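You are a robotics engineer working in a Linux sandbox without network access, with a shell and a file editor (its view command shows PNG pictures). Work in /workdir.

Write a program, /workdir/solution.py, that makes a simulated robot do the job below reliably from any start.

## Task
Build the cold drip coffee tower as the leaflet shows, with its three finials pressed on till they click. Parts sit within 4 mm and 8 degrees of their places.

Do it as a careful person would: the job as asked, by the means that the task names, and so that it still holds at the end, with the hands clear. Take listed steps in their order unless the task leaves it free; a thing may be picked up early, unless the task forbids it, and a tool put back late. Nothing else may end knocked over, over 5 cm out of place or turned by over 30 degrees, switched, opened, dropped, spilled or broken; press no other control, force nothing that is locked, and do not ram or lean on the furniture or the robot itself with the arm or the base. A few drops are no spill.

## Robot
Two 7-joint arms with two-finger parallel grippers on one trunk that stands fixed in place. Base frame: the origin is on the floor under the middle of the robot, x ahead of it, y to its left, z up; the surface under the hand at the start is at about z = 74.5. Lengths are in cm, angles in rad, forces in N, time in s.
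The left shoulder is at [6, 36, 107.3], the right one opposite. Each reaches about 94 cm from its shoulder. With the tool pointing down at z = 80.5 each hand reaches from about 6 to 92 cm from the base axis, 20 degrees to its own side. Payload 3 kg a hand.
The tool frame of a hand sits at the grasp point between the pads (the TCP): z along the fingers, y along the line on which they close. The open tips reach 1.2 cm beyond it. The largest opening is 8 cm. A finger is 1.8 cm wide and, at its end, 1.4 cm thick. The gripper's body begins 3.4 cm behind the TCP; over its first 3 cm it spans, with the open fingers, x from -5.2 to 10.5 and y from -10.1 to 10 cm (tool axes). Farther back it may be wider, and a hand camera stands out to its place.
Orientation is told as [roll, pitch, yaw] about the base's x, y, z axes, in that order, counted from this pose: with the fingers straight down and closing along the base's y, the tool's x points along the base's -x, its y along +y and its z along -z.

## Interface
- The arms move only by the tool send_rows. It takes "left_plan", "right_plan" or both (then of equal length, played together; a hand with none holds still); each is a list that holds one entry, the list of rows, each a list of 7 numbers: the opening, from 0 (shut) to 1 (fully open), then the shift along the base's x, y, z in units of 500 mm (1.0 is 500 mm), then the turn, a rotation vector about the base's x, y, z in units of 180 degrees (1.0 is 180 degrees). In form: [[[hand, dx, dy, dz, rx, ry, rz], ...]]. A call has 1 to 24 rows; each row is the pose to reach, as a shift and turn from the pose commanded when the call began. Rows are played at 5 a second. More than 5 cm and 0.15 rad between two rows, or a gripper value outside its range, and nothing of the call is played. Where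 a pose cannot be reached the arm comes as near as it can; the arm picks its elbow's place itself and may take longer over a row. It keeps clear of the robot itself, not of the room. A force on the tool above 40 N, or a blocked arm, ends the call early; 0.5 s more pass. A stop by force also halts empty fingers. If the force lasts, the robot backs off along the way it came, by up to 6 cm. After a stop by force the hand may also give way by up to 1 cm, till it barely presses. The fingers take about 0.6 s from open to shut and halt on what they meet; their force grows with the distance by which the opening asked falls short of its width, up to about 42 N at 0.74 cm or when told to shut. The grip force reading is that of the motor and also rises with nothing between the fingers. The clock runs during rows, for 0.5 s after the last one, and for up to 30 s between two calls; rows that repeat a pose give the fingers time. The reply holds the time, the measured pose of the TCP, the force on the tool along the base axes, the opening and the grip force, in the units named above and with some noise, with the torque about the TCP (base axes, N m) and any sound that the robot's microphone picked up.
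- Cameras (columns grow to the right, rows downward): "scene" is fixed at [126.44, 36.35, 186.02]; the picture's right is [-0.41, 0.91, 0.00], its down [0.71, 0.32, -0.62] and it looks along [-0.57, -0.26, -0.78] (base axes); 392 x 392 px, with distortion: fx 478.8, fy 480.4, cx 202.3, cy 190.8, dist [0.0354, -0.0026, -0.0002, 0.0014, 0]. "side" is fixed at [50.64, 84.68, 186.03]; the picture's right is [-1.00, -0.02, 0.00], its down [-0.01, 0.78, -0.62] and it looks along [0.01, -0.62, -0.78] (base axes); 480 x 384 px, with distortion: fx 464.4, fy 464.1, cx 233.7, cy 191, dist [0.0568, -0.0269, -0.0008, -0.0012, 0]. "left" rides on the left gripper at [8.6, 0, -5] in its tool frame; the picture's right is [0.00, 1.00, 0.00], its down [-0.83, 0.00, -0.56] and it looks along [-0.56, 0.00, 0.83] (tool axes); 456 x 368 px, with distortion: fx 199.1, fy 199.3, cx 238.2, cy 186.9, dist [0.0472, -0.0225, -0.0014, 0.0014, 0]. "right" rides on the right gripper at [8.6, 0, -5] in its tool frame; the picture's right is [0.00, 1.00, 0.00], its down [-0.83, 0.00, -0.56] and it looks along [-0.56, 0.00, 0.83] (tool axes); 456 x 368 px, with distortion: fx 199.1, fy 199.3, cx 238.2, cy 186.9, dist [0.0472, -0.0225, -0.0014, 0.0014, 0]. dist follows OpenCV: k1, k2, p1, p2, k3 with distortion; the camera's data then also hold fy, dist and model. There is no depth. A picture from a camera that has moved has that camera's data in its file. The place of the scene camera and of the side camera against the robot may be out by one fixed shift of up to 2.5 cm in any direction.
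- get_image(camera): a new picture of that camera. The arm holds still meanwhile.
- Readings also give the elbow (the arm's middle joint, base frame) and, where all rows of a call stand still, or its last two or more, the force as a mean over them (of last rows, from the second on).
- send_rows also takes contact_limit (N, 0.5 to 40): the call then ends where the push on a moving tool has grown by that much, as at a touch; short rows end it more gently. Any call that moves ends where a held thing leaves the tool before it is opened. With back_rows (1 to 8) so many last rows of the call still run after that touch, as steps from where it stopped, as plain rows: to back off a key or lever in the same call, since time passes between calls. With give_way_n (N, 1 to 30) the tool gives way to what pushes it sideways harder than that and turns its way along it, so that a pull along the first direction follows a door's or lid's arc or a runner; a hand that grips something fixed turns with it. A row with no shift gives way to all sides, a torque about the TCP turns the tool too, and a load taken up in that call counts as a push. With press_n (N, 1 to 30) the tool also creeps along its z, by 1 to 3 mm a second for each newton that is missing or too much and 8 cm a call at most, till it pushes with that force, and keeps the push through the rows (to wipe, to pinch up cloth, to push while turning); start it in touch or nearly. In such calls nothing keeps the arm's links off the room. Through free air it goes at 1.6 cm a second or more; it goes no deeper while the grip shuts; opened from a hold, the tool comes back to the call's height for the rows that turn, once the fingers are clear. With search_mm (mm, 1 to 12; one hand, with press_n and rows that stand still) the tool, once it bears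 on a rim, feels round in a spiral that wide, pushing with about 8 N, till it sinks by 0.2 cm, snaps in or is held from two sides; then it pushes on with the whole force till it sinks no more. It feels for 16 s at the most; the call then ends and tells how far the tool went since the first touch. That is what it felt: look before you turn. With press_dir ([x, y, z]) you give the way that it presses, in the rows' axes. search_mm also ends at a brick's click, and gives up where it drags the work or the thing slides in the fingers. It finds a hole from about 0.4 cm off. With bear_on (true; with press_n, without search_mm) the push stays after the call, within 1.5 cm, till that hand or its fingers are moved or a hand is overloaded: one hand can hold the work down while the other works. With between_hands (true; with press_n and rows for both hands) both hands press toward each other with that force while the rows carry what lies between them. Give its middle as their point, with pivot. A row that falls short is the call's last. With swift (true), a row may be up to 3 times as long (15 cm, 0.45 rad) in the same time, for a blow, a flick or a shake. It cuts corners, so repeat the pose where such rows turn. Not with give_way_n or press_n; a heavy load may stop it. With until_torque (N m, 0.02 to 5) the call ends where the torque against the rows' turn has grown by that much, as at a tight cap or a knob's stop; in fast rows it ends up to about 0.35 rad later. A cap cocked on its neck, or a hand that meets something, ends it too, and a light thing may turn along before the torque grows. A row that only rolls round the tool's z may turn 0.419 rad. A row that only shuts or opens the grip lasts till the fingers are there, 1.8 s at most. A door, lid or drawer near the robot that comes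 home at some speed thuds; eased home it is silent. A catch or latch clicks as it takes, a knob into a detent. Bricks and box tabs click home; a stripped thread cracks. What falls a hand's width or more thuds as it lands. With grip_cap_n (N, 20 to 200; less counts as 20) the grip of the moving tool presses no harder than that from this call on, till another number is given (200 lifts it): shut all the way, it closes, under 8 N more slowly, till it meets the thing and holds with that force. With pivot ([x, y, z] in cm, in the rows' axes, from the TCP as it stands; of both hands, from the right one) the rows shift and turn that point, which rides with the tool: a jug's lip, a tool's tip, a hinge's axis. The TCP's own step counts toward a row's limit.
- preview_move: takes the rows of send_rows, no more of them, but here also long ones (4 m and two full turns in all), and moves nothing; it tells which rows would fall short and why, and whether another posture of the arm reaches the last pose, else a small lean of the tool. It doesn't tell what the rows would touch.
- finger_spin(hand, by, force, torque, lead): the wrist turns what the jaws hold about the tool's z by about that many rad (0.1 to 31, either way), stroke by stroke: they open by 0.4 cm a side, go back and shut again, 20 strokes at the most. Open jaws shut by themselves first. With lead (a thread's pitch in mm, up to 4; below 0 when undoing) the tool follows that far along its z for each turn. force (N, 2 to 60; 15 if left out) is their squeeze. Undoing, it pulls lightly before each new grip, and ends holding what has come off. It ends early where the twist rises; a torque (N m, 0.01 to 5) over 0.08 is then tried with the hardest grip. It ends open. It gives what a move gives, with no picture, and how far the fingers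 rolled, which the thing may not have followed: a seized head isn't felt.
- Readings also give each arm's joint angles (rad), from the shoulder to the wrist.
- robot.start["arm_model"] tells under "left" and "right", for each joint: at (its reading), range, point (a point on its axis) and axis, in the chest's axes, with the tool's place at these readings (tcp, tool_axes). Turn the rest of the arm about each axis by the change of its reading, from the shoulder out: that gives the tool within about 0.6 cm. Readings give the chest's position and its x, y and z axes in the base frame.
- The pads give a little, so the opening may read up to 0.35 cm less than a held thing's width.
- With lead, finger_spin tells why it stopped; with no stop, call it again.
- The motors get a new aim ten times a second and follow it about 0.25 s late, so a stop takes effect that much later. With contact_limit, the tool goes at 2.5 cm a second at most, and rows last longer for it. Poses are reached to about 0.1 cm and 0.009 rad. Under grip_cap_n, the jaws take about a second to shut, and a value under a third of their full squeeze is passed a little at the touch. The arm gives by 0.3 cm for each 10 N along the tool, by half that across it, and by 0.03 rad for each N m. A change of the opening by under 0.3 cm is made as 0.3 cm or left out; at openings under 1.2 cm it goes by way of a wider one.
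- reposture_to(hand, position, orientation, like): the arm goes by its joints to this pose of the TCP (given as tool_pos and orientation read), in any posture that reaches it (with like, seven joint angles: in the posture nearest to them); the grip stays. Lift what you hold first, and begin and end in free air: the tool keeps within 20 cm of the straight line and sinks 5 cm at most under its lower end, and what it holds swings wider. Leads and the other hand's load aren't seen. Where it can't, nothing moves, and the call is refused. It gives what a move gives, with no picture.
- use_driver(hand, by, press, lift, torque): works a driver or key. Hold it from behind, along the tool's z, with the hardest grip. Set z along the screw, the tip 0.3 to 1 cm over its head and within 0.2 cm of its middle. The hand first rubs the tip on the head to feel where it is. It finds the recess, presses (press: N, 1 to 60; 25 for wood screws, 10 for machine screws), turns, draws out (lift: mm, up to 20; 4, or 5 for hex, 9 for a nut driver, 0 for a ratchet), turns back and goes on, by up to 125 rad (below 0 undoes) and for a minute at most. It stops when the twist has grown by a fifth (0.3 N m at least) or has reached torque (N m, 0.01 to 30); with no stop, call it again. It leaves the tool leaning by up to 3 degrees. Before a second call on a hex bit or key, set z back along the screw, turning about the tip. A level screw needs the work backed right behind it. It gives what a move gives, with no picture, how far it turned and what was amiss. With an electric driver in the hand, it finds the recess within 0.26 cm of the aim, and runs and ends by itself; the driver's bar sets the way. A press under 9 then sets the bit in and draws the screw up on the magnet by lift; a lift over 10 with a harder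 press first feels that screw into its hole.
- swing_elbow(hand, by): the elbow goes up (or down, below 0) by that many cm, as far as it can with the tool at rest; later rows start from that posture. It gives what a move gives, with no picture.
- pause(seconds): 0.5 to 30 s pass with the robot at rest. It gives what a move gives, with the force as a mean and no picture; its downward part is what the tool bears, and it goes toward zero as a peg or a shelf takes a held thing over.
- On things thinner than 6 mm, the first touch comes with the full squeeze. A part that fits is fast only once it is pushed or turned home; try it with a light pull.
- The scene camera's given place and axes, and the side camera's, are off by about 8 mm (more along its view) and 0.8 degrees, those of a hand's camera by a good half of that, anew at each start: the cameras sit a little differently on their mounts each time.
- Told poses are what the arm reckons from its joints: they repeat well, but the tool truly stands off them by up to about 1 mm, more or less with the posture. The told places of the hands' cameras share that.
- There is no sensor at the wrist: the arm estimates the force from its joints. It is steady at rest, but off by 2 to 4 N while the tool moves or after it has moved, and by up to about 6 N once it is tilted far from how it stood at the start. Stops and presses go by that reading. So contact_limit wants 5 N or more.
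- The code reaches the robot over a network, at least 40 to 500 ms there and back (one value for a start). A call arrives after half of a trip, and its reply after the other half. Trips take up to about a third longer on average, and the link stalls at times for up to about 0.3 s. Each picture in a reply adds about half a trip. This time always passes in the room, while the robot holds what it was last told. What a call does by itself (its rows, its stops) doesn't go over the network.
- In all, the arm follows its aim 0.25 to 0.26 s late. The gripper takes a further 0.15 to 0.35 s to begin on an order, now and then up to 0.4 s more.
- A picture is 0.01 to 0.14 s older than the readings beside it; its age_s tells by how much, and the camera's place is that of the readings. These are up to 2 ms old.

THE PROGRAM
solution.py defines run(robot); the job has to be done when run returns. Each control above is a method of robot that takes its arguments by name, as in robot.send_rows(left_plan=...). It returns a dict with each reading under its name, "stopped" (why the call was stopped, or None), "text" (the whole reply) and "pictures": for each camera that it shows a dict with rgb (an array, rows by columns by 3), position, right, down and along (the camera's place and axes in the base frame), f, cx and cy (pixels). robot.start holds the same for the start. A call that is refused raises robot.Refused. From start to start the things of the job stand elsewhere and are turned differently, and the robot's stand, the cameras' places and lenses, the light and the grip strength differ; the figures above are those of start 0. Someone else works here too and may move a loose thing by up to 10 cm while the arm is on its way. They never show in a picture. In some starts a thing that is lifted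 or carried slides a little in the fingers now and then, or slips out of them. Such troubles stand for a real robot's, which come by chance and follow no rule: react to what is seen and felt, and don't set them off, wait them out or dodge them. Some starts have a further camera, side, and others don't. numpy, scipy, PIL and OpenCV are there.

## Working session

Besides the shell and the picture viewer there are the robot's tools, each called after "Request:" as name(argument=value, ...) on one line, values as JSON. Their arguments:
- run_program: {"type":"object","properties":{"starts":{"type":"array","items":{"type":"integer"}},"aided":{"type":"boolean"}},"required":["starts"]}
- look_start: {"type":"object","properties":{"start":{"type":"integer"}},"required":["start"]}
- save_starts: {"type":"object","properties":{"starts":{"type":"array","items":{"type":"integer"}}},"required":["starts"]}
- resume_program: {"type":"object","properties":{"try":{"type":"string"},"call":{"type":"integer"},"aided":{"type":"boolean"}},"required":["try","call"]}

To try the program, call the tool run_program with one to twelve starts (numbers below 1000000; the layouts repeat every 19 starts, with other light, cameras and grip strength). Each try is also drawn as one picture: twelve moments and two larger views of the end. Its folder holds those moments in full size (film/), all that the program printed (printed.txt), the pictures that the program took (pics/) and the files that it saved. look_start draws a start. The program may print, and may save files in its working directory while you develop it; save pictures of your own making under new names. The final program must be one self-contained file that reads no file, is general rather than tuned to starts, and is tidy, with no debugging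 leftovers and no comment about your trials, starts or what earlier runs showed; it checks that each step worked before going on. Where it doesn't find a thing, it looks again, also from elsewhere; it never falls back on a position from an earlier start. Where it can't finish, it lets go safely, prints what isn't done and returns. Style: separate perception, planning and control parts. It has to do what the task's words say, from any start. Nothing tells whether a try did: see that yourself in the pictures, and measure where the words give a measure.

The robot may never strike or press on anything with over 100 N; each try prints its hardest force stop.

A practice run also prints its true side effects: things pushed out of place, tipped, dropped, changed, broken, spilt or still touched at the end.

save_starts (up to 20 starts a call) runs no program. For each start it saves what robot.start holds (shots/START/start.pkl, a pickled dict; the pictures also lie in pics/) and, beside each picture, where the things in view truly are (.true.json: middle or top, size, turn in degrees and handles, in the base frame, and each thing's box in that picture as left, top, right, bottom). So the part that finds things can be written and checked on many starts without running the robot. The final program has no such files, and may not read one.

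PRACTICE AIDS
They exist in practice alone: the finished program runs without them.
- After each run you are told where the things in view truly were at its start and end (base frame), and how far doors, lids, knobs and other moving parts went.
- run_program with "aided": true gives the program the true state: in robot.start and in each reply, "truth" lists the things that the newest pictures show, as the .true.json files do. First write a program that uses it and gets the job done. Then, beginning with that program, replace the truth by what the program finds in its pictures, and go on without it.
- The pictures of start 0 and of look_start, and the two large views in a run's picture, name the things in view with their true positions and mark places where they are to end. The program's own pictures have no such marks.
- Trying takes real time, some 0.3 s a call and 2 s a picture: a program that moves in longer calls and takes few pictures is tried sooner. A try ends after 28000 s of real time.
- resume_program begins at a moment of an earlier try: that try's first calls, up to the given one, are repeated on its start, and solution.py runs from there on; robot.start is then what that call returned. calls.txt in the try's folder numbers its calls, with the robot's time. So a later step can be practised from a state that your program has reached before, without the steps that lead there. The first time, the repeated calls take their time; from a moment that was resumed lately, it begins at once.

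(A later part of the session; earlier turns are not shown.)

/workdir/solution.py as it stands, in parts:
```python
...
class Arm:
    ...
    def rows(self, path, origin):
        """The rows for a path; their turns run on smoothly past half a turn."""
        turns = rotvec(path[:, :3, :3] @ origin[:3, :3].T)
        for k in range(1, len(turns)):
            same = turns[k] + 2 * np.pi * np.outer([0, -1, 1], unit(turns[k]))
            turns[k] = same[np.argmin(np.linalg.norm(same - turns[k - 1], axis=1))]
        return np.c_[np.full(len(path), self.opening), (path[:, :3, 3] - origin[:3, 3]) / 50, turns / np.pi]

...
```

View /workdir/v/ends.png

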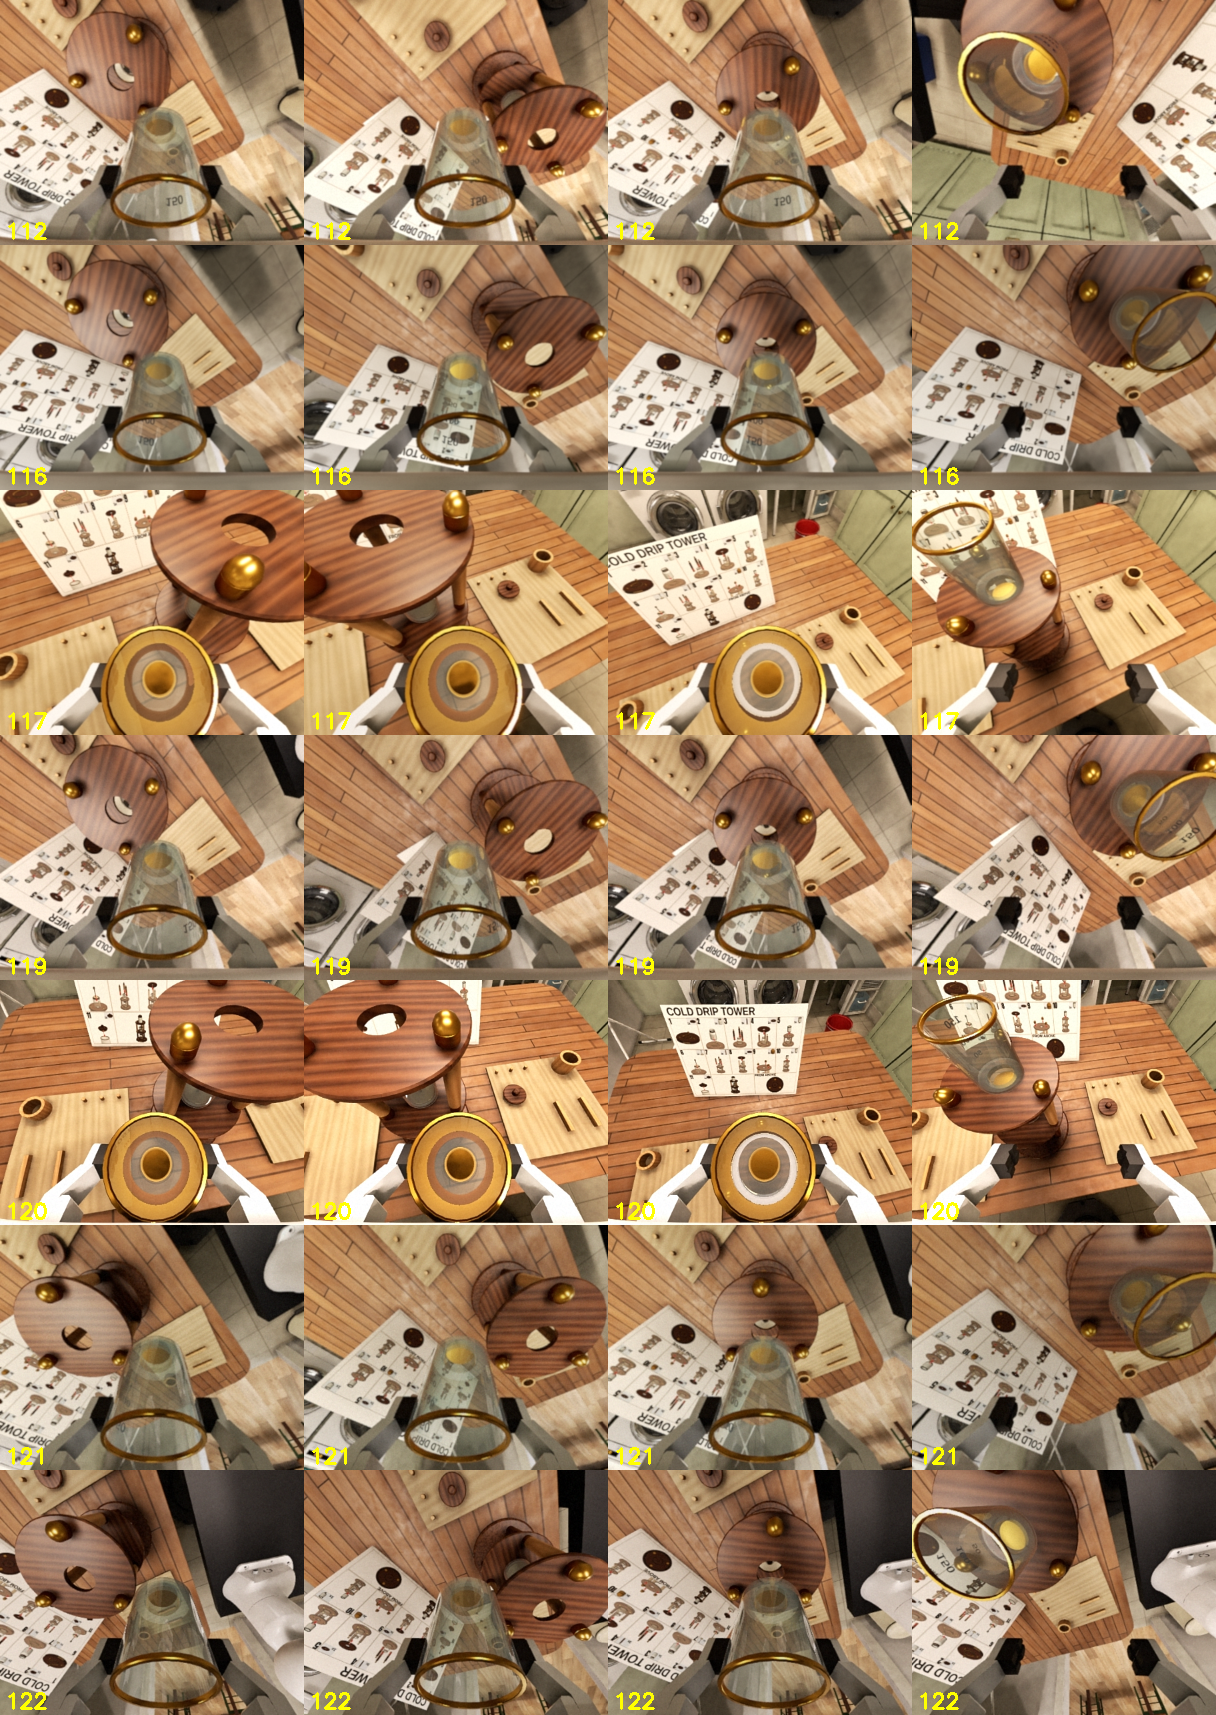

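```bash
cd /workdir && md5sum solution.py && sed -n 1,32p solution.py && grep -n -i -E "open\(|pickle|truth|debug|\bDEV\b|TODO|imwrite|imread|start [0-9]|earlier run|trial|sleep" solution.py; grep -n "print(" solution.py; python -m pyflakes solution.py 2>&1 | head -5
```

```text
d35668f083f91d4e738c241373aab708  solution.py
"""Builds the cold drip coffee tower with two arms and the cameras on their hands.

Lengths are in cm, angles in rad, forces in N. A pose is a 4 x 4 matrix in the
robot's base frame. The z axis of a part is its axis of revolution and its origin
is the end that is lowest in the finished tower.

The file has five sections: geometry, the kit, perception, planning and control.
"""
import contextlib
import functools
import heapq
import itertools
import operator
from dataclasses import dataclass, field, replace

import cv2
import numpy as np
from scipy import ndimage
from scipy.spatial.transform import Rotation

# ======================================================================================
# Geometry
# ======================================================================================

EX, EY, UP = np.eye(3)
TOOL_DOWN = np.diag([-1.0, 1.0, -1.0])


def unit(v):
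    v = np.asarray(v, float)
    return v / np.maximum(np.linalg.norm(v, axis=-1, keepdims=True), 1e-12)

2053:    def way_into_the_open(self):
2067:        way = self.way_into_the_open() if tops[0, 2] < self.bench.height + 6 else None
2801:                print(f"Trying again: {mishap}")
2881:                print(f"The {arm.side} arm stays where it is: {mishap}")
2883:        print(f"Not done: {', '.join(undone)}." if undone else "The tower is built.")
2891:        print(f"Giving up: {mishap}")
python3.13: No module named pyflakes
```

Request:
run_program(starts=[124,125,126,127,128,129,130])

```text
start 124: the program ran to its end; ended at 1340 s after 787 calls; force stops 0; side effects: none; picture: runs/039_start124/film.png
truly, at the start (base frame, cm): drip tower base middle [45.7, -1.3, 76.3], turned -104.0 degrees; drip carafe middle [49.8, 16.6, 79.3], turned 157.0 degrees; short tower post middle [58.7, 27.2, 81.8], turned -93.0 degrees; long tower post middle [58.0, -18.0, 82.4], turned -90.0 degrees; short tower post middle [58.4, 22.7, 81.8], turned -93.0 degrees; long tower post middle [58.0, -22.5, 82.4], turned -90.0 degrees; short tower post middle [58.2, 18.2, 81.8], turned -93.0 degrees; long tower post middle [58.0, -27.0, 82.4], turned -90.0 degrees; tower deck middle [42.6, 35.3, 77.1], turned -93.0 degrees; tower deck middle [41.5, -34.2, 77.1], turned -90.0 degrees; grounds glass middle [59.7, 32.8, 79.9], turned -87.0 degrees; filter stone middle [37.7, 18.4, 79.1], turned 167.0 degrees; water flask middle [72.1, -41.7, 77.5], turned 73.0 degrees; flask lid middle [49.5, -20.5, 77.0], turned -90.0 degrees; finial middle [47.5, -13.0, 75.5], turned 19.0 degrees; finial middle [39.3, -20.6, 76.5], turned -90.0 degrees
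truly, at the end (base frame, cm): drip tower base middle [37.4, -0.7, 76.3], turned -93.0 degrees; drip carafe middle [37.4, -0.7, 80.5], turned 135.0 degrees; short tower post middle [34.1, -5.9, 83.0], turned -99.0 degrees; long tower post middle [34.0, -6.0, 95.0], turned -92.0 degrees; short tower post middle [43.6, -0.9, 83.0], turned -159.0 degrees; long tower post middle [43.6, -1.0, 95.0], turned -99.0 degrees; short tower post middle [34.6, 4.8, 83.0], turned -101.0 degrees; long tower post middle [34.6, 4.8, 95.0], turned -35.0 degrees; tower deck middle [37.4, -0.7, 100.6], turned -93.0 degrees; tower deck middle [37.4, -0.7, 87.6], turned 27.0 degrees; grounds glass middle [37.3, -0.7, 89.8], turned -99.0 degrees; filter stone middle [37.4, -0.7, 92.0], turned 165.0 degrees; water flask middle [37.3, -0.6, 102.9], turned -52.0 degrees; flask lid middle [37.3, -0.5, 109.5], turned -88.0 degrees; finial middle [43.7, -1.0, 102.1], turned 126.0 degrees; finial middle [34.5, 4.8, 102.1], turned -91.0 degrees
The tower is built.

start 125: the program ran to its end; ended at 1200 s after 708 calls; force stops 0; side effects: none; picture: runs/039_start125/film.png
truly, at the start (base frame, cm): drip tower base middle [54.4, 5.8, 76.3], turned -26.0 degrees; drip carafe middle [59.6, 24.3, 79.3], turned -136.0 degrees; short tower post middle [65.9, 32.5, 81.8], turned -89.0 degrees; long tower post middle [69.7, -13.1, 82.4], turned -91.0 degrees; short tower post middle [66.0, 28.0, 81.8], turned -89.0 degrees; long tower post middle [69.6, -17.6, 82.4], turned -91.0 degrees; short tower post middle [66.1, 23.5, 81.8], turned -89.0 degrees; long tower post middle [69.5, -22.1, 82.4], turned -91.0 degrees; tower deck middle [49.2, 39.3, 77.1], turned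 -89.0 degrees; tower deck middle [52.8, -29.0, 77.1], turned -91.0 degrees; grounds glass middle [68.2, 47.4, 79.9], turned -125.0 degrees; filter stone middle [46.7, 27.1, 79.1], turned 89.0 degrees; water flask middle [71.4, -40.7, 80.4], turned 97.0 degrees; flask lid middle [61.1, -15.4, 77.0], turned -91.0 degrees; finial middle [39.3, -15.5, 75.5], turned 94.0 degrees; finial middle [54.4, -15.2, 76.5], turned -157.0 degrees
truly, at the end (base frame, cm): drip tower base middle [54.4, 5.8, 76.3], turned -26.0 degrees; drip carafe middle [54.3, 5.8, 80.5], turned -152.0 degrees; short tower post middle [48.2, 5.3, 83.0], turned -59.0 degrees; long tower post middle [57.9, 0.6, 94.9], turned -84.0 degrees; short tower post middle [57.1, 11.3, 83.0], turned -96.0 degrees; long tower post middle [48.2, 5.4, 94.9], turned -91.0 degrees; short tower post middle [57.8, 0.7, 83.0], turned -83.0 degrees; long tower post middle [57.1, 11.3, 94.9], turned -93.0 degrees; tower deck middle [54.4, 5.8, 100.6], turned -146.0 degrees; tower deck middle [54.4, 5.8, 87.6], turned 94.0 degrees; grounds glass middle [54.5, 5.8, 89.8], turned -144.0 degrees; filter stone middle [54.5, 5.8, 92.0], turned 89.0 degrees; water flask middle [54.4, 5.8, 102.9], turned 98.0 degrees; flask lid middle [54.5, 5.8, 109.5], turned -90.0 degrees; finial middle [57.9, 0.6, 102.1], turned 144.0 degrees; finial middle [57.1, 11.3, 102.1], turned -158.0 degrees
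The tower is built.

start 126: the program ran to its end; ended at 1274 s after 795 calls; force stops 0; side effects: none; picture: runs/039_start126/film.png
truly, at the start (base frame, cm): drip tower base middle [42.3, -4.4, 76.3], turned -179.0 degrees; drip carafe middle [50.7, 16.3, 79.3], turned 58.0 degrees; short tower post middle [57.2, 22.3, 81.8], turned -91.0 degrees; long tower post middle [57.8, -22.3, 82.4], turned -85.0 degrees; short tower post middle [57.1, 17.8, 81.8], turned -91.0 degrees; long tower post middle [58.2, -26.8, 82.4], turned -85.0 degrees; short tower post middle [57.0, 13.3, 81.8], turned -91.0 degrees; long tower post middle [58.6, -31.2, 82.4], turned -85.0 degrees; tower deck middle [40.8, 29.8, 77.1], turned -91.0 degrees; tower deck middle [42.9, -40.0, 77.1], turned -85.0 degrees; grounds glass middle [60.4, 36.7, 79.9], turned -47.0 degrees; filter stone middle [40.4, 16.8, 79.1], turned 32.0 degrees; water flask middle [60.2, -49.3, 80.4], turned -103.0 degrees; flask lid middle [49.6, -25.6, 77.0], turned -85.0 degrees; finial middle [30.7, -23.5, 75.5], turned 101.0 degrees; finial middle [39.8, -28.5, 76.5], turned -85.0 degrees
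truly, at the end (base frame, cm): drip tower base middle [42.3, -4.4, 76.3], turned -179.0 degrees; drip carafe middle [42.3, -4.4, 80.5], turned 39.0 degrees; short tower post middle [42.4, -10.7, 83.0], turned -114.0 degrees; long tower post middle [36.8, -1.4, 94.9], turned -96.0 degrees; short tower post middle [36.9, -1.4, 83.0], turned -160.0 degrees; long tower post middle [42.3, -10.7, 94.9], turned -88.0 degrees; short tower post middle [47.7, -1.2, 83.1], turned -152.0 degrees; long tower post middle [47.7, -1.2, 95.0], turned -99.0 degrees; tower deck middle [42.3, -4.4, 100.6], turned 60.0 degrees; tower deck middle [42.3, -4.4, 87.6], turned -59.0 degrees; grounds glass middle [42.4, -4.4, 89.8], turned -46.0 degrees; filter stone middle [42.4, -4.4, 92.0], turned 31.0 degrees; water flask middle [42.3, -4.4, 102.9], turned -92.0 degrees; flask lid middle [42.3, -4.3, 109.5], turned -87.0 degrees; finial middle [47.7, -1.2, 102.1], turned -63.0 degrees; finial middle [36.8, -1.4, 102.1], turned -69.0 degrees
Trying again: the short post has shifted
Trying again: the long post slipped out of the right hand
Trying again: the finial slipped out of the right hand
Trying again: the lid has been moved
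The tower is built.

start 127: the program ran to its end; ended at 1098 s after 734 calls; force stops 0; side effects: none; picture: runs/039_start127/film.png
truly, at the start (base frame, cm): drip tower base middle [60.7, 8.8, 76.3], turned -103.0 degrees; drip carafe middle [67.1, 24.8, 79.3], turned -110.0 degrees; short tower post middle [75.4, 36.8, 81.8], turned -81.0 degrees; long tower post middle [73.0, -8.0, 82.4], turned -90.0 degrees; short tower post middle [76.1, 32.4, 81.8], turned -81.0 degrees; long tower post middle [73.0, -12.5, 82.4], turned -90.0 degrees; short tower post middle [76.9, 28.0, 81.8], turned -81.0 degrees; long tower post middle [73.0, -17.0, 82.4], turned -90.0 degrees; tower deck middle [58.0, 41.3, 77.1], turned -81.0 degrees; tower deck middle [56.5, -24.2, 77.1], turned -90.0 degrees; grounds glass middle [85.3, 46.4, 77.3], turned -80.0 degrees; filter stone middle [56.2, 27.1, 79.1], turned -81.0 degrees; water flask middle [75.3, -34.3, 80.4], turned -114.0 degrees; flask lid middle [64.5, -10.5, 77.0], turned -90.0 degrees; finial middle [57.0, -8.0, 76.5], turned -90.0 degrees; finial middle [54.5, -12.5, 76.5], turned -90.0 degrees
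truly, at the end (base frame, cm): drip tower base middle [60.7, 8.8, 76.3], turned -103.0 degrees; drip carafe middle [60.7, 8.8, 80.5], turned -137.0 degrees; short tower post middle [66.8, 7.4, 83.0], turned -59.0 degrees; long tower post middle [56.5, 4.2, 94.9], turned -84.0 degrees; short tower post middle [56.5, 4.2, 83.0], turned -132.0 degrees; long tower post middle [66.8, 7.4, 94.9], turned -99.0 degrees; short tower post middle [58.9, 14.7, 83.0], turned -81.0 degrees; long tower post middle [58.9, 14.8, 94.9], turned -74.0 degrees; tower deck middle [60.7, 8.8, 100.6], turned -103.0 degrees; tower deck middle [60.7, 8.8, 87.6], turned -103.0 degrees; grounds glass middle [60.7, 8.8, 89.8], turned 71.0 degrees; filter stone middle [60.7, 8.7, 92.0], turned -76.0 degrees; water flask middle [60.8, 8.8, 102.9], turned -117.0 degrees; flask lid middle [60.8, 8.8, 109.5], turned -90.0 degrees; finial middle [56.5, 4.2, 102.1], turned -90.0 degrees; finial middle [58.9, 14.8, 102.1], turned -91.0 degrees
The tower is built.

start 128: the program ran to its end; ended at 1240 s after 809 calls; force stops 0; side effects: none; picture: runs/039_start128/film.png
truly, at the start (base frame, cm): drip tower base middle [43.7, 2.8, 76.3], turned 178.0 degrees; drip carafe middle [49.5, 26.8, 79.3], turned -95.0 degrees; short tower post middle [61.6, 32.2, 81.8], turned -95.0 degrees; long tower post middle [58.0, -13.0, 82.4], turned -90.0 degrees; short tower post middle [61.1, 27.7, 81.8], turned -95.0 degrees; long tower post middle [58.0, -17.5, 82.4], turned -90.0 degrees; short tower post middle [60.7, 23.2, 81.8], turned -95.0 degrees; long tower post middle [58.0, -22.0, 82.4], turned -90.0 degrees; tower deck middle [45.8, 40.9, 77.1], turned -95.0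 degrees; tower deck middle [41.5, -29.2, 77.1], turned -90.0 degrees; grounds glass middle [61.1, 43.3, 80.1], turned -95.0 degrees; filter stone middle [40.8, 24.3, 79.1], turned 76.0 degrees; water flask middle [71.1, -28.4, 77.5], turned 107.0 degrees; flask lid middle [49.5, -15.5, 77.0], turned -90.0 degrees; finial middle [53.5, -9.4, 75.5], turned 44.0 degrees; finial middle [42.4, -18.0, 76.5], turned 110.0 degrees
truly, at the end (base frame, cm): drip tower base middle [43.7, 2.8, 76.3], turned 178.0 degrees; drip carafe middle [43.8, 2.7, 80.5], turned -91.0 degrees; short tower post middle [43.6, -3.4, 83.0], turned -132.0 degrees; long tower post middle [43.6, -3.3, 94.9], turned -93.0 degrees; short tower post middle [49.2, 5.6, 83.0], turned -145.0 degrees; long tower post middle [49.2, 5.6, 94.9], turned -94.0 degrees; short tower post middle [38.5, 6.0, 83.0], turned -87.0 degrees; long tower post middle [38.5, 6.0, 94.9], turned -88.0 degrees; tower deck middle [43.8, 2.8, 100.6], turned -62.0 degrees; tower deck middle [43.7, 2.8, 87.6], turned 178.0 degrees; grounds glass middle [43.8, 2.8, 89.8], turned -105.0 degrees; filter stone middle [43.8, 2.8, 92.0], turned 79.0 degrees; water flask middle [43.8, 2.8, 102.9], turned 167.0 degrees; flask lid middle [43.7, 2.8, 109.5], turned -88.0 degrees; finial middle [38.5, 6.0, 102.1], turned 45.0 degrees; finial middle [49.2, 5.6, 102.1], turned 110.0 degrees
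Trying again: the tower is not where it was
The tower is built.

start 129: the program ran to its end; ended at 1671 s after 914 calls; force stops 0; side effects: none; picture: runs/039_start129/film.png
truly, at the start (base frame, cm): drip tower base middle [52.6, 9.2, 76.3], turned -103.0 degrees; drip carafe middle [56.4, 29.7, 79.3], turned 67.0 degrees; short tower post middle [65.2, 35.0, 81.8], turned -95.0 degrees; long tower post middle [63.0, -8.0, 82.4], turned -90.0 degrees; short tower post middle [64.8, 30.5, 81.8], turned -95.0 degrees; long tower post middle [63.0, -12.5, 82.4], turned -90.0 degrees; short tower post middle [64.4, 26.0, 81.8], turned -95.0 degrees; long tower post middle [63.0, -17.0, 82.4], turned -90.0 degrees; tower deck middle [49.4, 43.5, 77.1], turned -95.0 degrees; tower deck middle [46.5, -24.2, 77.1], turned -90.0 degrees; grounds glass middle [60.9, 55.3, 77.7], turned 154.0 degrees; filter stone middle [40.0, 29.9, 79.1], turned 146.0 degrees; water flask middle [63.3, -35.4, 80.4], turned 16.0 degrees; flask lid middle [54.5, -10.5, 77.0], turned -90.0 degrees; finial middle [58.5, -3.1, 75.5], turned -10.0 degrees; finial middle [44.4, -14.1, 76.5], turned -93.0 degrees
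truly, at the end (base frame, cm): drip tower base middle [52.6, 9.2, 76.3], turned -103.0 degrees; drip carafe middle [52.6, 9.2, 80.5], turned 50.0 degrees; short tower post middle [58.6, 7.8, 83.1], turned -55.0 degrees; long tower post middle [49.6, -3.7, 76.8], turned 147.0 degrees; short tower post middle [48.4, 4.7, 83.0], turned -131.0 degrees; long tower post middle [49.0, 4.3, 95.0], turned -94.0 degrees; short tower post middle [50.8, 15.1, 83.1], turned -104.0 degrees; long tower post middle [51.5, 14.8, 95.0], turned -50.0 degrees; tower deck middle [53.7, 8.5, 99.8], turned -104.0 degrees; tower deck middle [52.6, 9.2, 87.6], turned 137.0 degrees; grounds glass middle [52.7, 9.3, 89.8], turned 96.0 degrees; filter stone middle [52.6, 9.3, 92.0], turned 149.0 degrees; water flask middle [63.3, -35.4, 80.4], turned 16.0 degrees; flask lid middle [54.5, -10.5, 77.0], turned -90.0 degrees; finial middle [79.0, -42.1, 75.5], turned -33.0 degrees; finial middle [44.4, -14.1, 76.5], turned -92.0 degrees
Trying again: the deck does not sit in its place
Trying again: the deck does not sit in its place
Trying again: the deck is not where it was
Giving up: no deck is to be found
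Not done: deck, finial, flask, lid.

start 130: the program ran to its end; ended at 1073 s after 709 calls; force stops 0; side effects: none; picture: runs/039_start130/film.png
truly, at the start (base frame, cm): drip tower base middle [57.2, 10.9, 76.3], turned -155.0 degrees; drip carafe middle [63.0, 30.7, 79.3], turned -135.0 degrees; short tower post middle [70.4, 37.7, 81.8], turned -88.0 degrees; long tower post middle [72.7, -8.5, 82.4], turned -91.0 degrees; short tower post middle [70.6, 33.2, 81.8], turned -88.0 degrees; long tower post middle [72.6, -13.0, 82.4], turned -91.0 degrees; short tower post middle [70.7, 28.7, 81.8], turned -88.0 degrees; long tower post middle [72.6, -17.5, 82.4], turned -91.0 degrees; tower deck middle [53.7, 44.3, 77.1], turned -88.0 degrees; tower deck middle [55.9, -24.4, 77.1], turned -91.0 degrees; grounds glass middle [77.1, 47.1, 77.8], turned -18.0 degrees; filter stone middle [46.9, 28.8, 79.1], turned 117.0 degrees; water flask middle [69.5, -34.5, 80.4], turned -115.0 degrees; flask lid middle [65.6, -11.0, 77.0], turned -173.0 degrees; finial middle [56.7, -8.2, 76.5], turned -91.0 degrees; finial middle [55.0, -12.3, 76.5], turned 84.0 degrees
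truly, at the end (base frame, cm): drip tower base middle [57.2, 10.9, 76.3], turned -155.0 degrees; drip carafe middle [57.2, 11.0, 80.5], turned -170.0 degrees; short tower post middle [51.1, 11.4, 83.0], turned -73.0 degrees; long tower post middle [59.9, 5.4, 94.9], turned -82.0 degrees; short tower post middle [60.7, 16.1, 83.0], turned -96.0 degrees; long tower post middle [51.0, 11.5, 94.9], turned -89.0 degrees; short tower post middle [59.9, 5.4, 83.0], turned -91.0 degrees; long tower post middle [60.8, 16.1, 94.9], turned -93.0 degrees; tower deck middle [57.2, 11.0, 100.6], turned -155.0 degrees; tower deck middle [57.2, 10.9, 87.6], turned 85.0 degrees; grounds glass middle [57.3, 10.9, 89.8], turned 26.0 degrees; filter stone middle [57.3, 10.8, 92.0], turned 117.0 degrees; water flask middle [57.3, 11.0, 102.9], turned -111.0 degrees; flask lid middle [57.3, 11.1, 109.5], turned -176.0 degrees; finial middle [59.9, 5.4, 102.1], turned -84.0 degrees; finial middle [51.0, 11.5, 102.1], turned 83.0 degrees
The tower is built.
```

```bash
cd /workdir && md5sum solution.py && ls runs/039_start129/pics | wc -l && ls runs/039_start129/film && cat > t83.py <<'E'
import glob,os,cv2,sys,numpy as np
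d='runs/'+sys.argv[1]
F=sorted([f for f in glob.glob(d+'/pics/*.png') if not os.path.basename(f).startswith('000')],key=lambda f:int(os.path.basename(f).split('_')[0]))
a,b,step,cols,w=map(int,sys.argv[2:7]); rows=[]
for k in range(a,min(b,len(F)),step):
    im=cv2.resize(cv2.imread(F[k]),(w,w*368//456),interpolation=cv2.INTER_AREA); cv2.putText(im,f'{k}',(3,16),0,0.55,(0,255,255),2); rows.append(im)
while len(rows)%cols: rows.append(rows[0]*0)
cv2.imwrite('v/seq.png',np.vstack([np.hstack(rows[i:i+cols]) for i in range(0,len(rows),cols)]))
E
python t83.py 039_start129 104 160 1 8 200
```

```text
d35668f083f91d4e738c241373aab708  solution.py
532
00_0s.png
01_37s.png
02_94s.png
03_166s.png
04_274s.png
05_383s.png
06_590s.png
07_808s.png
08_1013s.png
09_1187s.png
10_1462s.png
11_1671s.png
```

View /workdir/v/seq.png

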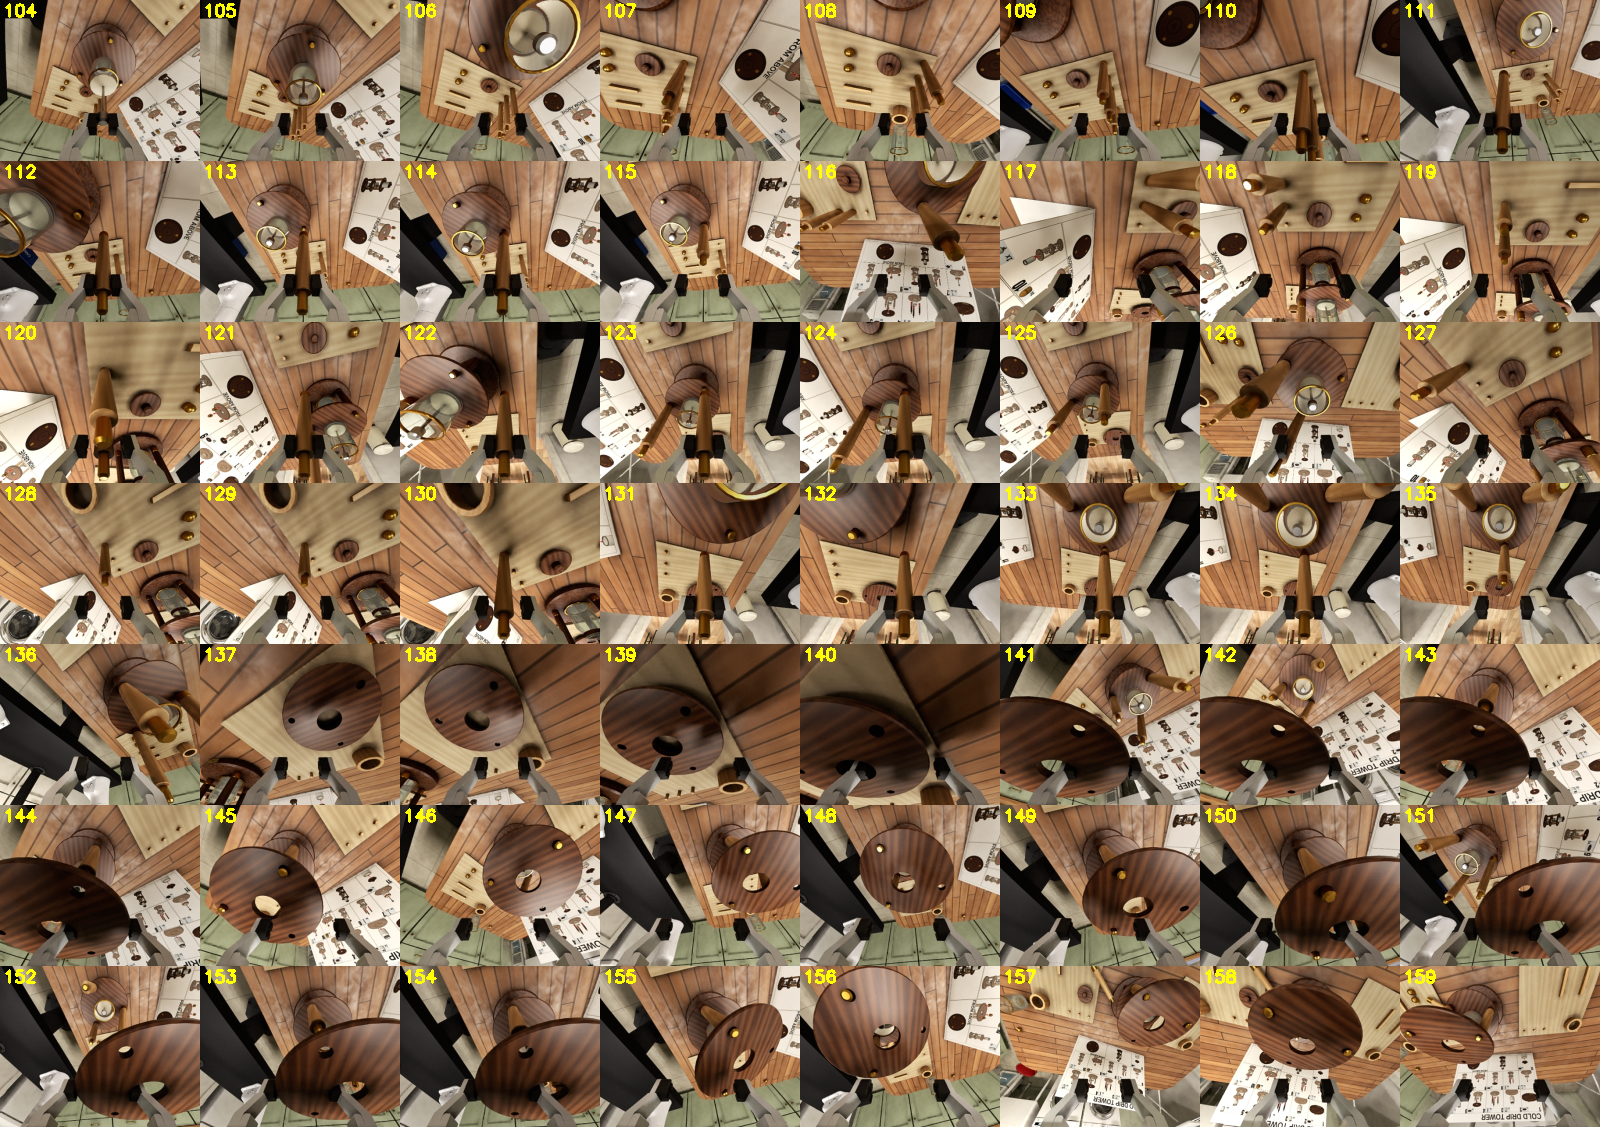

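```bash
cd /workdir && python t83.py 039_start129 141 153 1 4 400; sed -n 1,3p runs/039_start129/calls.txt; ls runs/039_start129/pics | grep png | sort -n | sed -n '145,160p' | tr '\n' ' '; cat runs/039_start129/pics/$(ls runs/039_start129/pics | grep json | sort -n | sed -n 150p)
```

```text
1 1.2 s send_rows
2 2.9 s send_rows
3 3.4 s preview_move
544_left.png 551_left.png 554_left.png 557_left.png 559_left.png 571_left.png 574_left.png 577_left.png 580_left.png 583_left.png 585_left.png 590_left.png 593_left.png 596_left.png 598_left.png 607_left.png {"position": [49.87, 18.88, 109.91], "right": [0.7379, 0.6749, 0.0027], "down": [0.5572, -0.6115, 0.5618], "along": [0.3808, -0.4131, -0.8273], "f": 199.1, "cx": 238.2, "cy": 186.9, "fy": 199.3, "dist": [0.0472, -0.0225, -0.0014, 0.0014, 0], "model": "radial", "age_s": 0.027}
```

View /workdir/v/seq.png

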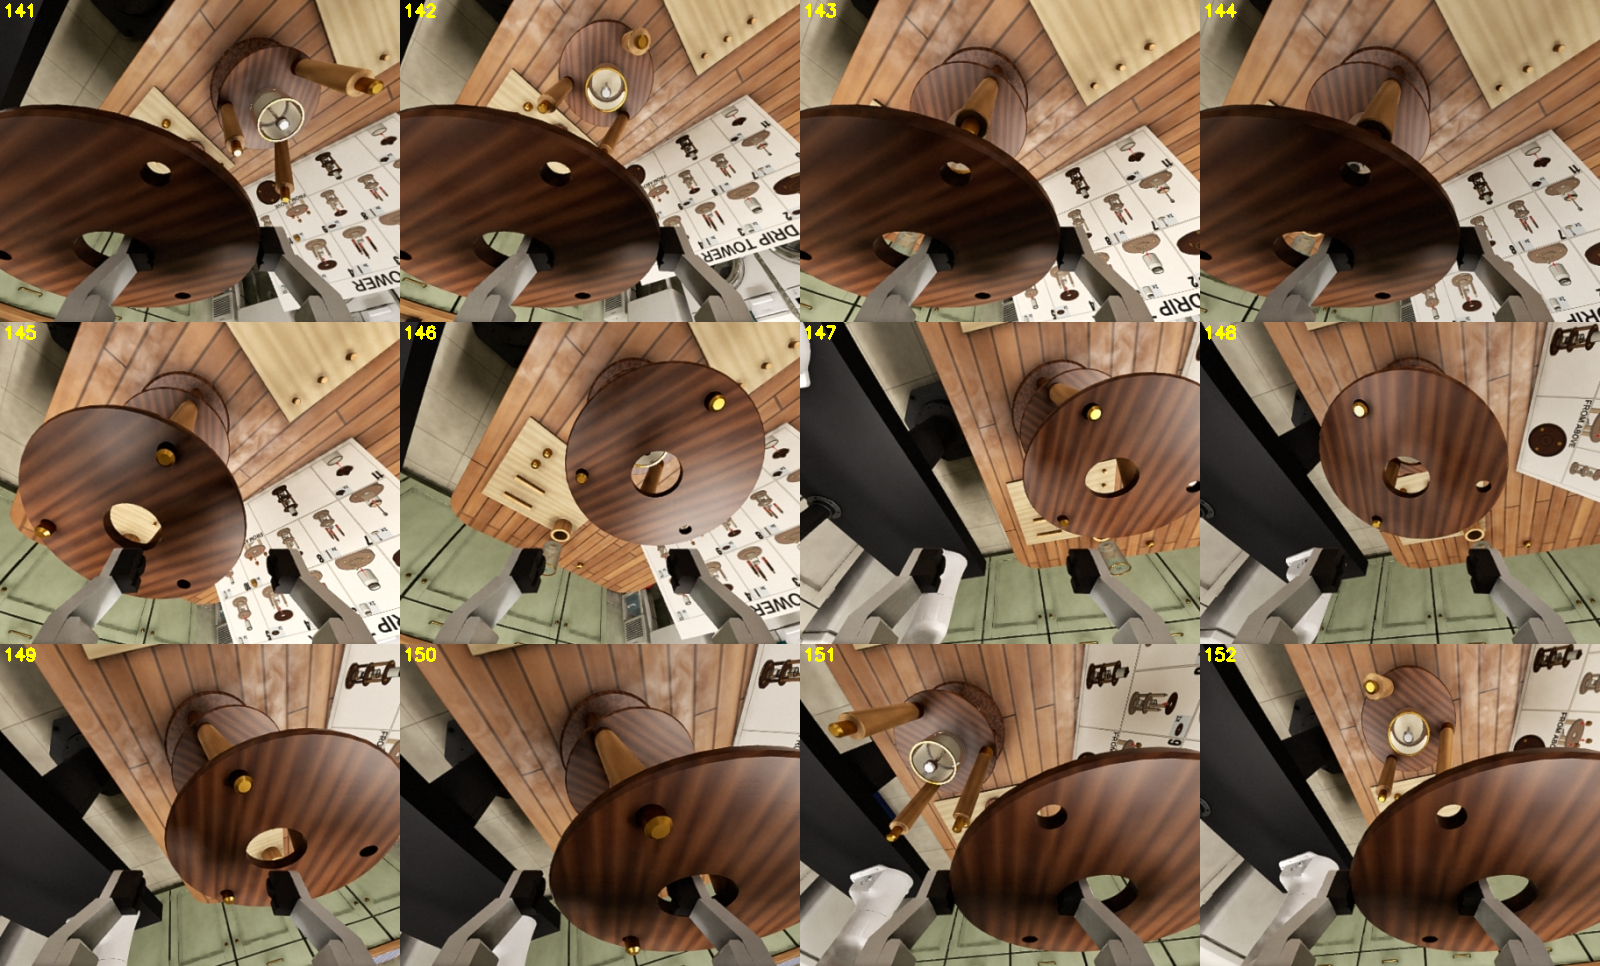

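```bash
cd /workdir && cat dev.py | head -40; sed -n 1,75p src/c_cam.py; cat src/d_fit.py | sed -n 60,155p
```

```text
import main as m,pickle,numpy as np,os,cv2
from lay import truth
np.set_printoptions(precision=2,suppress=True,linewidth=170)
STARTS=(1,2,3,5,6,8,9,10,14,15,16,18)
def survey(n,tags=('survey',)):
    L=pickle.load(open(f'/workdir/runs/009_start{n}/log.pkl','rb')); out={}
    f=f'/workdir/cache/m{n}.pkl'; os.makedirs('/workdir/cache',exist_ok=True)
    if not os.path.exists(f):
        pickle.dump({s:m.calibrate([m.View(l['pic']) for l in L if l['side']==s and l['tag']=='survey'],74.5) for s in('left','right')},open(f,'wb'))
    M=pickle.load(open(f,'rb'))
    return {s:[m.View(l['pic'],M[s][0]) for l in L if l['side']==s and l['tag'] in tags] for s in M}
KINDS={'drip tower base':m.BASE,'drip carafe':m.CARAFE,'short tower post':m.SHORT_POST,'long tower post':m.LONG_POST,'tower deck':m.DECK,'grounds glass':m.GROUNDS_GLASS,'filter stone':m.STONE,'water flask':m.FLASK,'flask lid':m.LID,'finial':m.FINIAL}
def tpart(t):
    k=KINDS[t['name']];y=np.radians(t['yaw']);tl=np.radians(t['tilt'])
    R=m.turn(m.UP*y)@m.turn(m.EX*tl)@m.turn(m.UP*np.pi/2)
    return m.Part(k,m.make_pose(np.array(t['centre'])-R@k.middle,R))
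def tparts(T): return [tpart(t) for t in (T['things'] if isinstance(T,dict) else T) if t['name'] in KINDS]
def crop(view,parts,things=(),size=220,focus=None,pad=1.25):
    p=focus or parts[0]; c=view.project(p.centre[None])[0]; r=max(14,p.reach*pad*view.focal[0]/((p.centre-view.eye)@view.pose[:3,2]))
    s=size/(2*r); A=np.array([[s,0,size/2-s*c[0]],[0,s,size/2-s*c[1]]])
    im=cv2.warpAffine(np.ascontiguousarray(view.rgb[...,::-1]),A,(size,size),flags=cv2.INTER_CUBIC)
    for q in parts:
        pts,_=m.visible_contour([q],np.eye(4),view,[t for t in things if t is not q])
        for u in view.project(pts) if len(pts) else []:
            u=A@[*u,1]; cv2.circle(im,(int(u[0]*16),int(u[1]*16)),10,(255,0,255) if q is p else (255,255,0),-1,cv2.LINE_AA,4)
    return im
def facing(V,p,n):
    o=[v for v in V if v.shows(v.project(p.centre[None]))[0]]
    return sorted(o,key=lambda v:np.linalg.norm(v.eye-p.centre))[:n]
from sheet import sheet

PAL=np.array([[60,90,130],[120,200,200],[160,0,160],[255,0,0],[0,128,255],[0,255,255],[255,255,0],[255,255,255]],'f')
def paint(c): return np.clip(c.astype('f')@PAL/(255 if c.dtype==np.uint8 else 1),0,255).astype('u1')
def report(B,P):
    s=''
    for k in list(m.CONTENTS)+[m.HOLDER]:
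        F=[p for p in B.parts+B.fixtures if getattr(p,'kind',0) is k];s+=k.name[:2]+k.name[-1]+':'
        for p in F:
            d=min([np.linalg.norm(p.centre-q.centre) for q in P if q.kind is k]+[99]);tl=np.degrees(np.arccos(p.axis[2]))
            s+=f'{p.score*100:.0f}'+(f'/{d:.1f}' if .25<d<3 or (d>3 and k not in(m.FINIAL,m.HOLDER)) else '')+(f'/t{tl:.0f}' if tl>5 else '')+' '
# ======================================================================================
# Perception
# ======================================================================================

# ---- Cameras -------------------------------------------------------------------------

CAMERA_IN_TOOL = make_pose([8.6, 0, -5], np.array([[0, 1, 0], [-0.8272, 0, -0.562], [-0.562, 0, 0.8272]]).T)
PAD_SPOTS = np.array([[0.2, -4.41, 0.11], [0.2, 4.41, 0.11]])  # middles of the open black pads
# Two blocks that cover a finger: the z of their ends, and at each end how far they reach outwards from the pad.
FINGER_BLOCKS = [((1.35, -0.7), ((-0.15, 1.55), (-0.15, 1.85))), ((-0.7, -5.0), ((-0.1, 1.85), (-0.3, 3.6)))]


def sample(image, pixels, interpolation=cv2.INTER_LINEAR):
    """The image's values at an array of pixels of any shape."""
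    flat = pixels.reshape(-1, 2).astype(np.float32)
    padded = np.concatenate([flat, np.zeros((-len(flat) % 512 + 512, 2), np.float32)])
    values = cv2.remap(image, padded.reshape(-1, 512, 2), None, interpolation, borderMode=cv2.BORDER_REPLICATE)
    return values.reshape(len(padded), -1)[:len(flat)].reshape(pixels.shape[:-1] + image.shape[2:])


class View:
    """A picture from a hand camera, with the poses of the camera and the tool."""

    def __init__(self, picture, mount=np.eye(4), gap=8.0, load=None):
        self.rgb = picture["rgb"]
        self.size = np.array(self.rgb.shape[1::-1])
        self.focal = np.array([picture["f"], picture.get("fy", picture["f"])], float)
        self.centre = np.array([picture["cx"], picture["cy"]], float)
        self.dist = np.array(picture.get("dist", np.zeros(5)), float)
        left, _, right = np.linalg.svd(np.array([picture["right"], picture["down"], picture["along"]], float).T)
        self.told = make_pose(picture["position"], left @ right)
        self.tool = self.told @ inverse(CAMERA_IN_TOOL)
        self.gap, self.load = gap, load  # the hand's opening, and the part in it with its pose in the tool
        self.edges = self.colours = self.clear = None
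        self.set_mount(mount)

    def set_mount(self, mount):
        self.pose = self.told @ mount
        self.eye, self.clear = self.pose[:3, 3], None

    def project(self, points):
        local = (points - self.eye.astype(points.dtype)) @ self.pose[:3, :3].astype(points.dtype)
        depth = np.maximum(local[..., 2], 1e-3)
        x, y = np.clip(local[..., 0] / depth, -9, 9), np.clip(local[..., 1] / depth, -9, 9)
        k1, k2, p1, p2, k3 = self.dist.tolist()
        r2 = np.minimum(x * x + y * y, 2.6)
        gain = 1 + r2 * (k1 + r2 * (k2 + r2 * k3))
        u = x * gain + 2 * p1 * x * y + p2 * (r2 + 2 * x * x)
        v = y * gain + p1 * (r2 + 2 * y * y) + 2 * p2 * x * y
        return (np.stack([u, v], -1) * self.focal + self.centre).astype(points.dtype)

    def rays(self, pixels):
        matrix = np.array([[self.focal[0], 0, self.centre[0]], [0, self.focal[1], self.centre[1]], [0, 0, 1]])
        flat = cv2.undistortPoints(np.asarray(pixels, float).reshape(-1, 1, 2), matrix, self.dist)[:, 0]
        return unit(np.c_[flat, np.ones(len(flat))] @ self.pose[:3, :3].T)

    def shows(self, pixels):
        """Which pixels lie within the picture and beside the hand."""
        if self.clear is None:
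            clear = np.zeros(self.rgb.shape[:2], np.uint8)
            clear[4:-4, 4:-4] = 1
            for side, (depths, widths) in itertools.product((-1, 1), FINGER_BLOCKS):
                corners = [(x, side * (self.gap / 2 + y), z)
                           for x in (-1.05, 1.05) for z, ys in zip(depths, widths) for y in ys]
                hull = cv2.convexHull(self.project(to_world(self.tool, np.array(corners))).round().astype(np.int32))
                cv2.fillConvexPoly(clear, hull, 0)
            clear[-20:] = 0
            self.clear = clear
        return sample(self.clear, pixels, cv2.INTER_NEAREST) > 0


def find_pads(views):
    """Where the two black finger pads lie in the pictures of an open hand."""
    top = int(views[0].project(to_world(views[0].tool, PAD_SPOTS))[0, 1]) - 66
    brightness = np.median([view.rgb[top:top + 115] for view in views], 0).max(2)
                    tangents.append((solid.sides[k, 0] * out + solid.sides[k, 1] * UP) / length)
    for radius, height, x, y in kind.rings:
        at, along, _ = circle(radius, np.array([x, y, height]), spacing / 2)
        points.append(at)
        tangents.append(along)
    return np.concatenate(points), np.concatenate(tangents)


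def visible_contour(parts, carrier, view, things):
    """The stretches of the parts' contours that this view shows: points and tangents in the carrier's frame."""
    points, tangents, placed = [], [], [Part(part.kind, carrier @ part.pose) for part in parts]
    for part, there in zip(parts, placed):
        spacing = max(0.2, 4.5 * np.linalg.norm(view.eye - there.centre) / view.focal[0])
        at, along = contour(part.kind, to_local(there.pose, view.eye), spacing)
        points.append(to_world(part.pose, at))
        tangents.append(along @ part.pose[:3, :3].T)
    points, tangents = np.concatenate(points), np.concatenate(tangents)
    world = to_world(carrier, points)
    shows = view.shows(view.project(world))
    shows[shows] = ~hidden(world[shows], view.eye, placed + things)
    return points[shows], tangents[shows]


def edge_image(view):
    """The picture in channels in which a step's size tells how plain an edge is."""
    if view.edges is None:
        red, green, blue = np.moveaxis(np.sqrt(view.rgb.astype(np.float32) + 8), -1, 0)
        view.edges = np.dstack([(red + green + blue) / 3, 1.5 * (red - green), green - blue])
    return view.edges


def find_edges(view, points, tangents, span):
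    """Searches across the contour. Gives its normals in the picture and the three best edges for each point."""
    pixels = view.project(points)
    along = unit(view.project(points + 0.01 * tangents) - pixels)
    across = along[:, ::-1] * [1, -1]
    offsets = np.arange(-span - 1.25, span + 1.3, 0.5)
    lines = pixels[:, None] + offsets[:, None] * across[:, None]
    strips = lines[:, :, None] + np.array([[-1.0], [0], [1]]) * along[:, None, None]
    values = sample(edge_image(view), strips, cv2.INTER_CUBIC).mean(2)
    step = np.linalg.norm(values[:, 3:] - values[:, :-3], axis=-1)
    before, middle, after = step[:, :-2], step[:, 1:-1], step[:, 2:]
    peaks = np.where((middle > before) & (middle >= after), middle, 0)
    where = offsets[1:-4] + 0.75 + 0.25 * (before - after) / np.minimum(before - 2 * middle + after, -1e-6)
    best = np.argsort(-peaks, axis=1)[:, :3]
    strength = np.take_along_axis(peaks, best, 1) ** 2
    return across, np.take_along_axis(where, best, 1) * (strength > 0), strength / (strength + 0.6 ** 2)


def pixel_slopes(view, points, across):
    """How far a point's image moves along the normal for each cm that it moves along x, y, z."""
    moved = view.project(points[:, None] + 0.01 * np.eye(3)) - view.project(points)[:, None]
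    return (moved * across[:, None]).sum(-1) / 0.01


def fit_parts(parts, views, things, stiffness, blurs=COARSE_TO_FINE, carriers=None):
    """Moves parts as one rigid body till their contours lie on the edges in the views.

    The stiffness ties them to where they are: 6 x 6, for a shift of the first one's middle and
    a turn about that. With carriers, one pose for each view, their poses are relative to these.
    Gives the motion and the share of the contours that lies on edges.
    """
    screens = [things + ([] if carriers else load_of(view)) for view in views]
    carriers, pivot, motion = carriers or [np.eye(4)] * len(views), parts[0].centre, np.eye(4)
    for stage, blur in enumerate(blurs):
        if stage in (0, 2):
            contours = [visible_contour(parts, c @ motion, view, s) for view, c, s in zip(views, carriers, screens)]
        centre, found = to_world(motion, pivot[None])[0], []
        for view, carrier, (points, tangents) in zip(views, carriers, contours):
            if len(points):
                placed = carrier @ motion
                world = to_world(placed, points)
                across, offsets, strengths = find_edges(view, world, tangents @ placed[:3, :3].T, np.ceil(2.5 * blur))
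                slopes = pixel_slopes(view, world, across) @ carrier[:3, :3]
                found.append((np.c_[slopes, np.cross(to_world(motion, points) - centre, slopes)], offsets, strengths))
        if not found:
            return np.eye(4), 0.0
        rows, offsets, strengths = map(np.concatenate, zip(*found))
        drift, change = np.r_[centre - pivot, rotvec(motion[:3, :3])], np.zeros(6)
        for _ in range(4):
            likeness = strengths * np.exp(-0.5 * ((offsets - (rows @ change)[:, None]) / blur) ** 2)
            weights = likeness / (likeness.sum(1, keepdims=True) + 0.15) / max(blur, 0.8) ** 2
            change = np.linalg.solve((rows.T * weights.sum(1)) @ rows + stiffness,
                                     rows.T @ (weights * offsets).sum(1) - stiffness @ drift)
        axes = turn(change[3:]) @ motion[:3, :3]
        motion = make_pose(centre + change[:3] - axes @ pivot, axes)
    return motion, float(likeness.max(1).mean())


def spring(shifts, turns, lever=(0, 0, 0)):
    """A stiffness from how far a pose may be off along and about the three axes, at a lever from the middle."""
    carry = np.eye(6)
    carry[:3, 3:] = np.cross(lever, np.eye(3))
    return carry.T @ np.diag(1 / np.r_[np.broadcast_to(shifts, 3), np.broadcast_to(turns, 3)] ** 2) @ carry
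```

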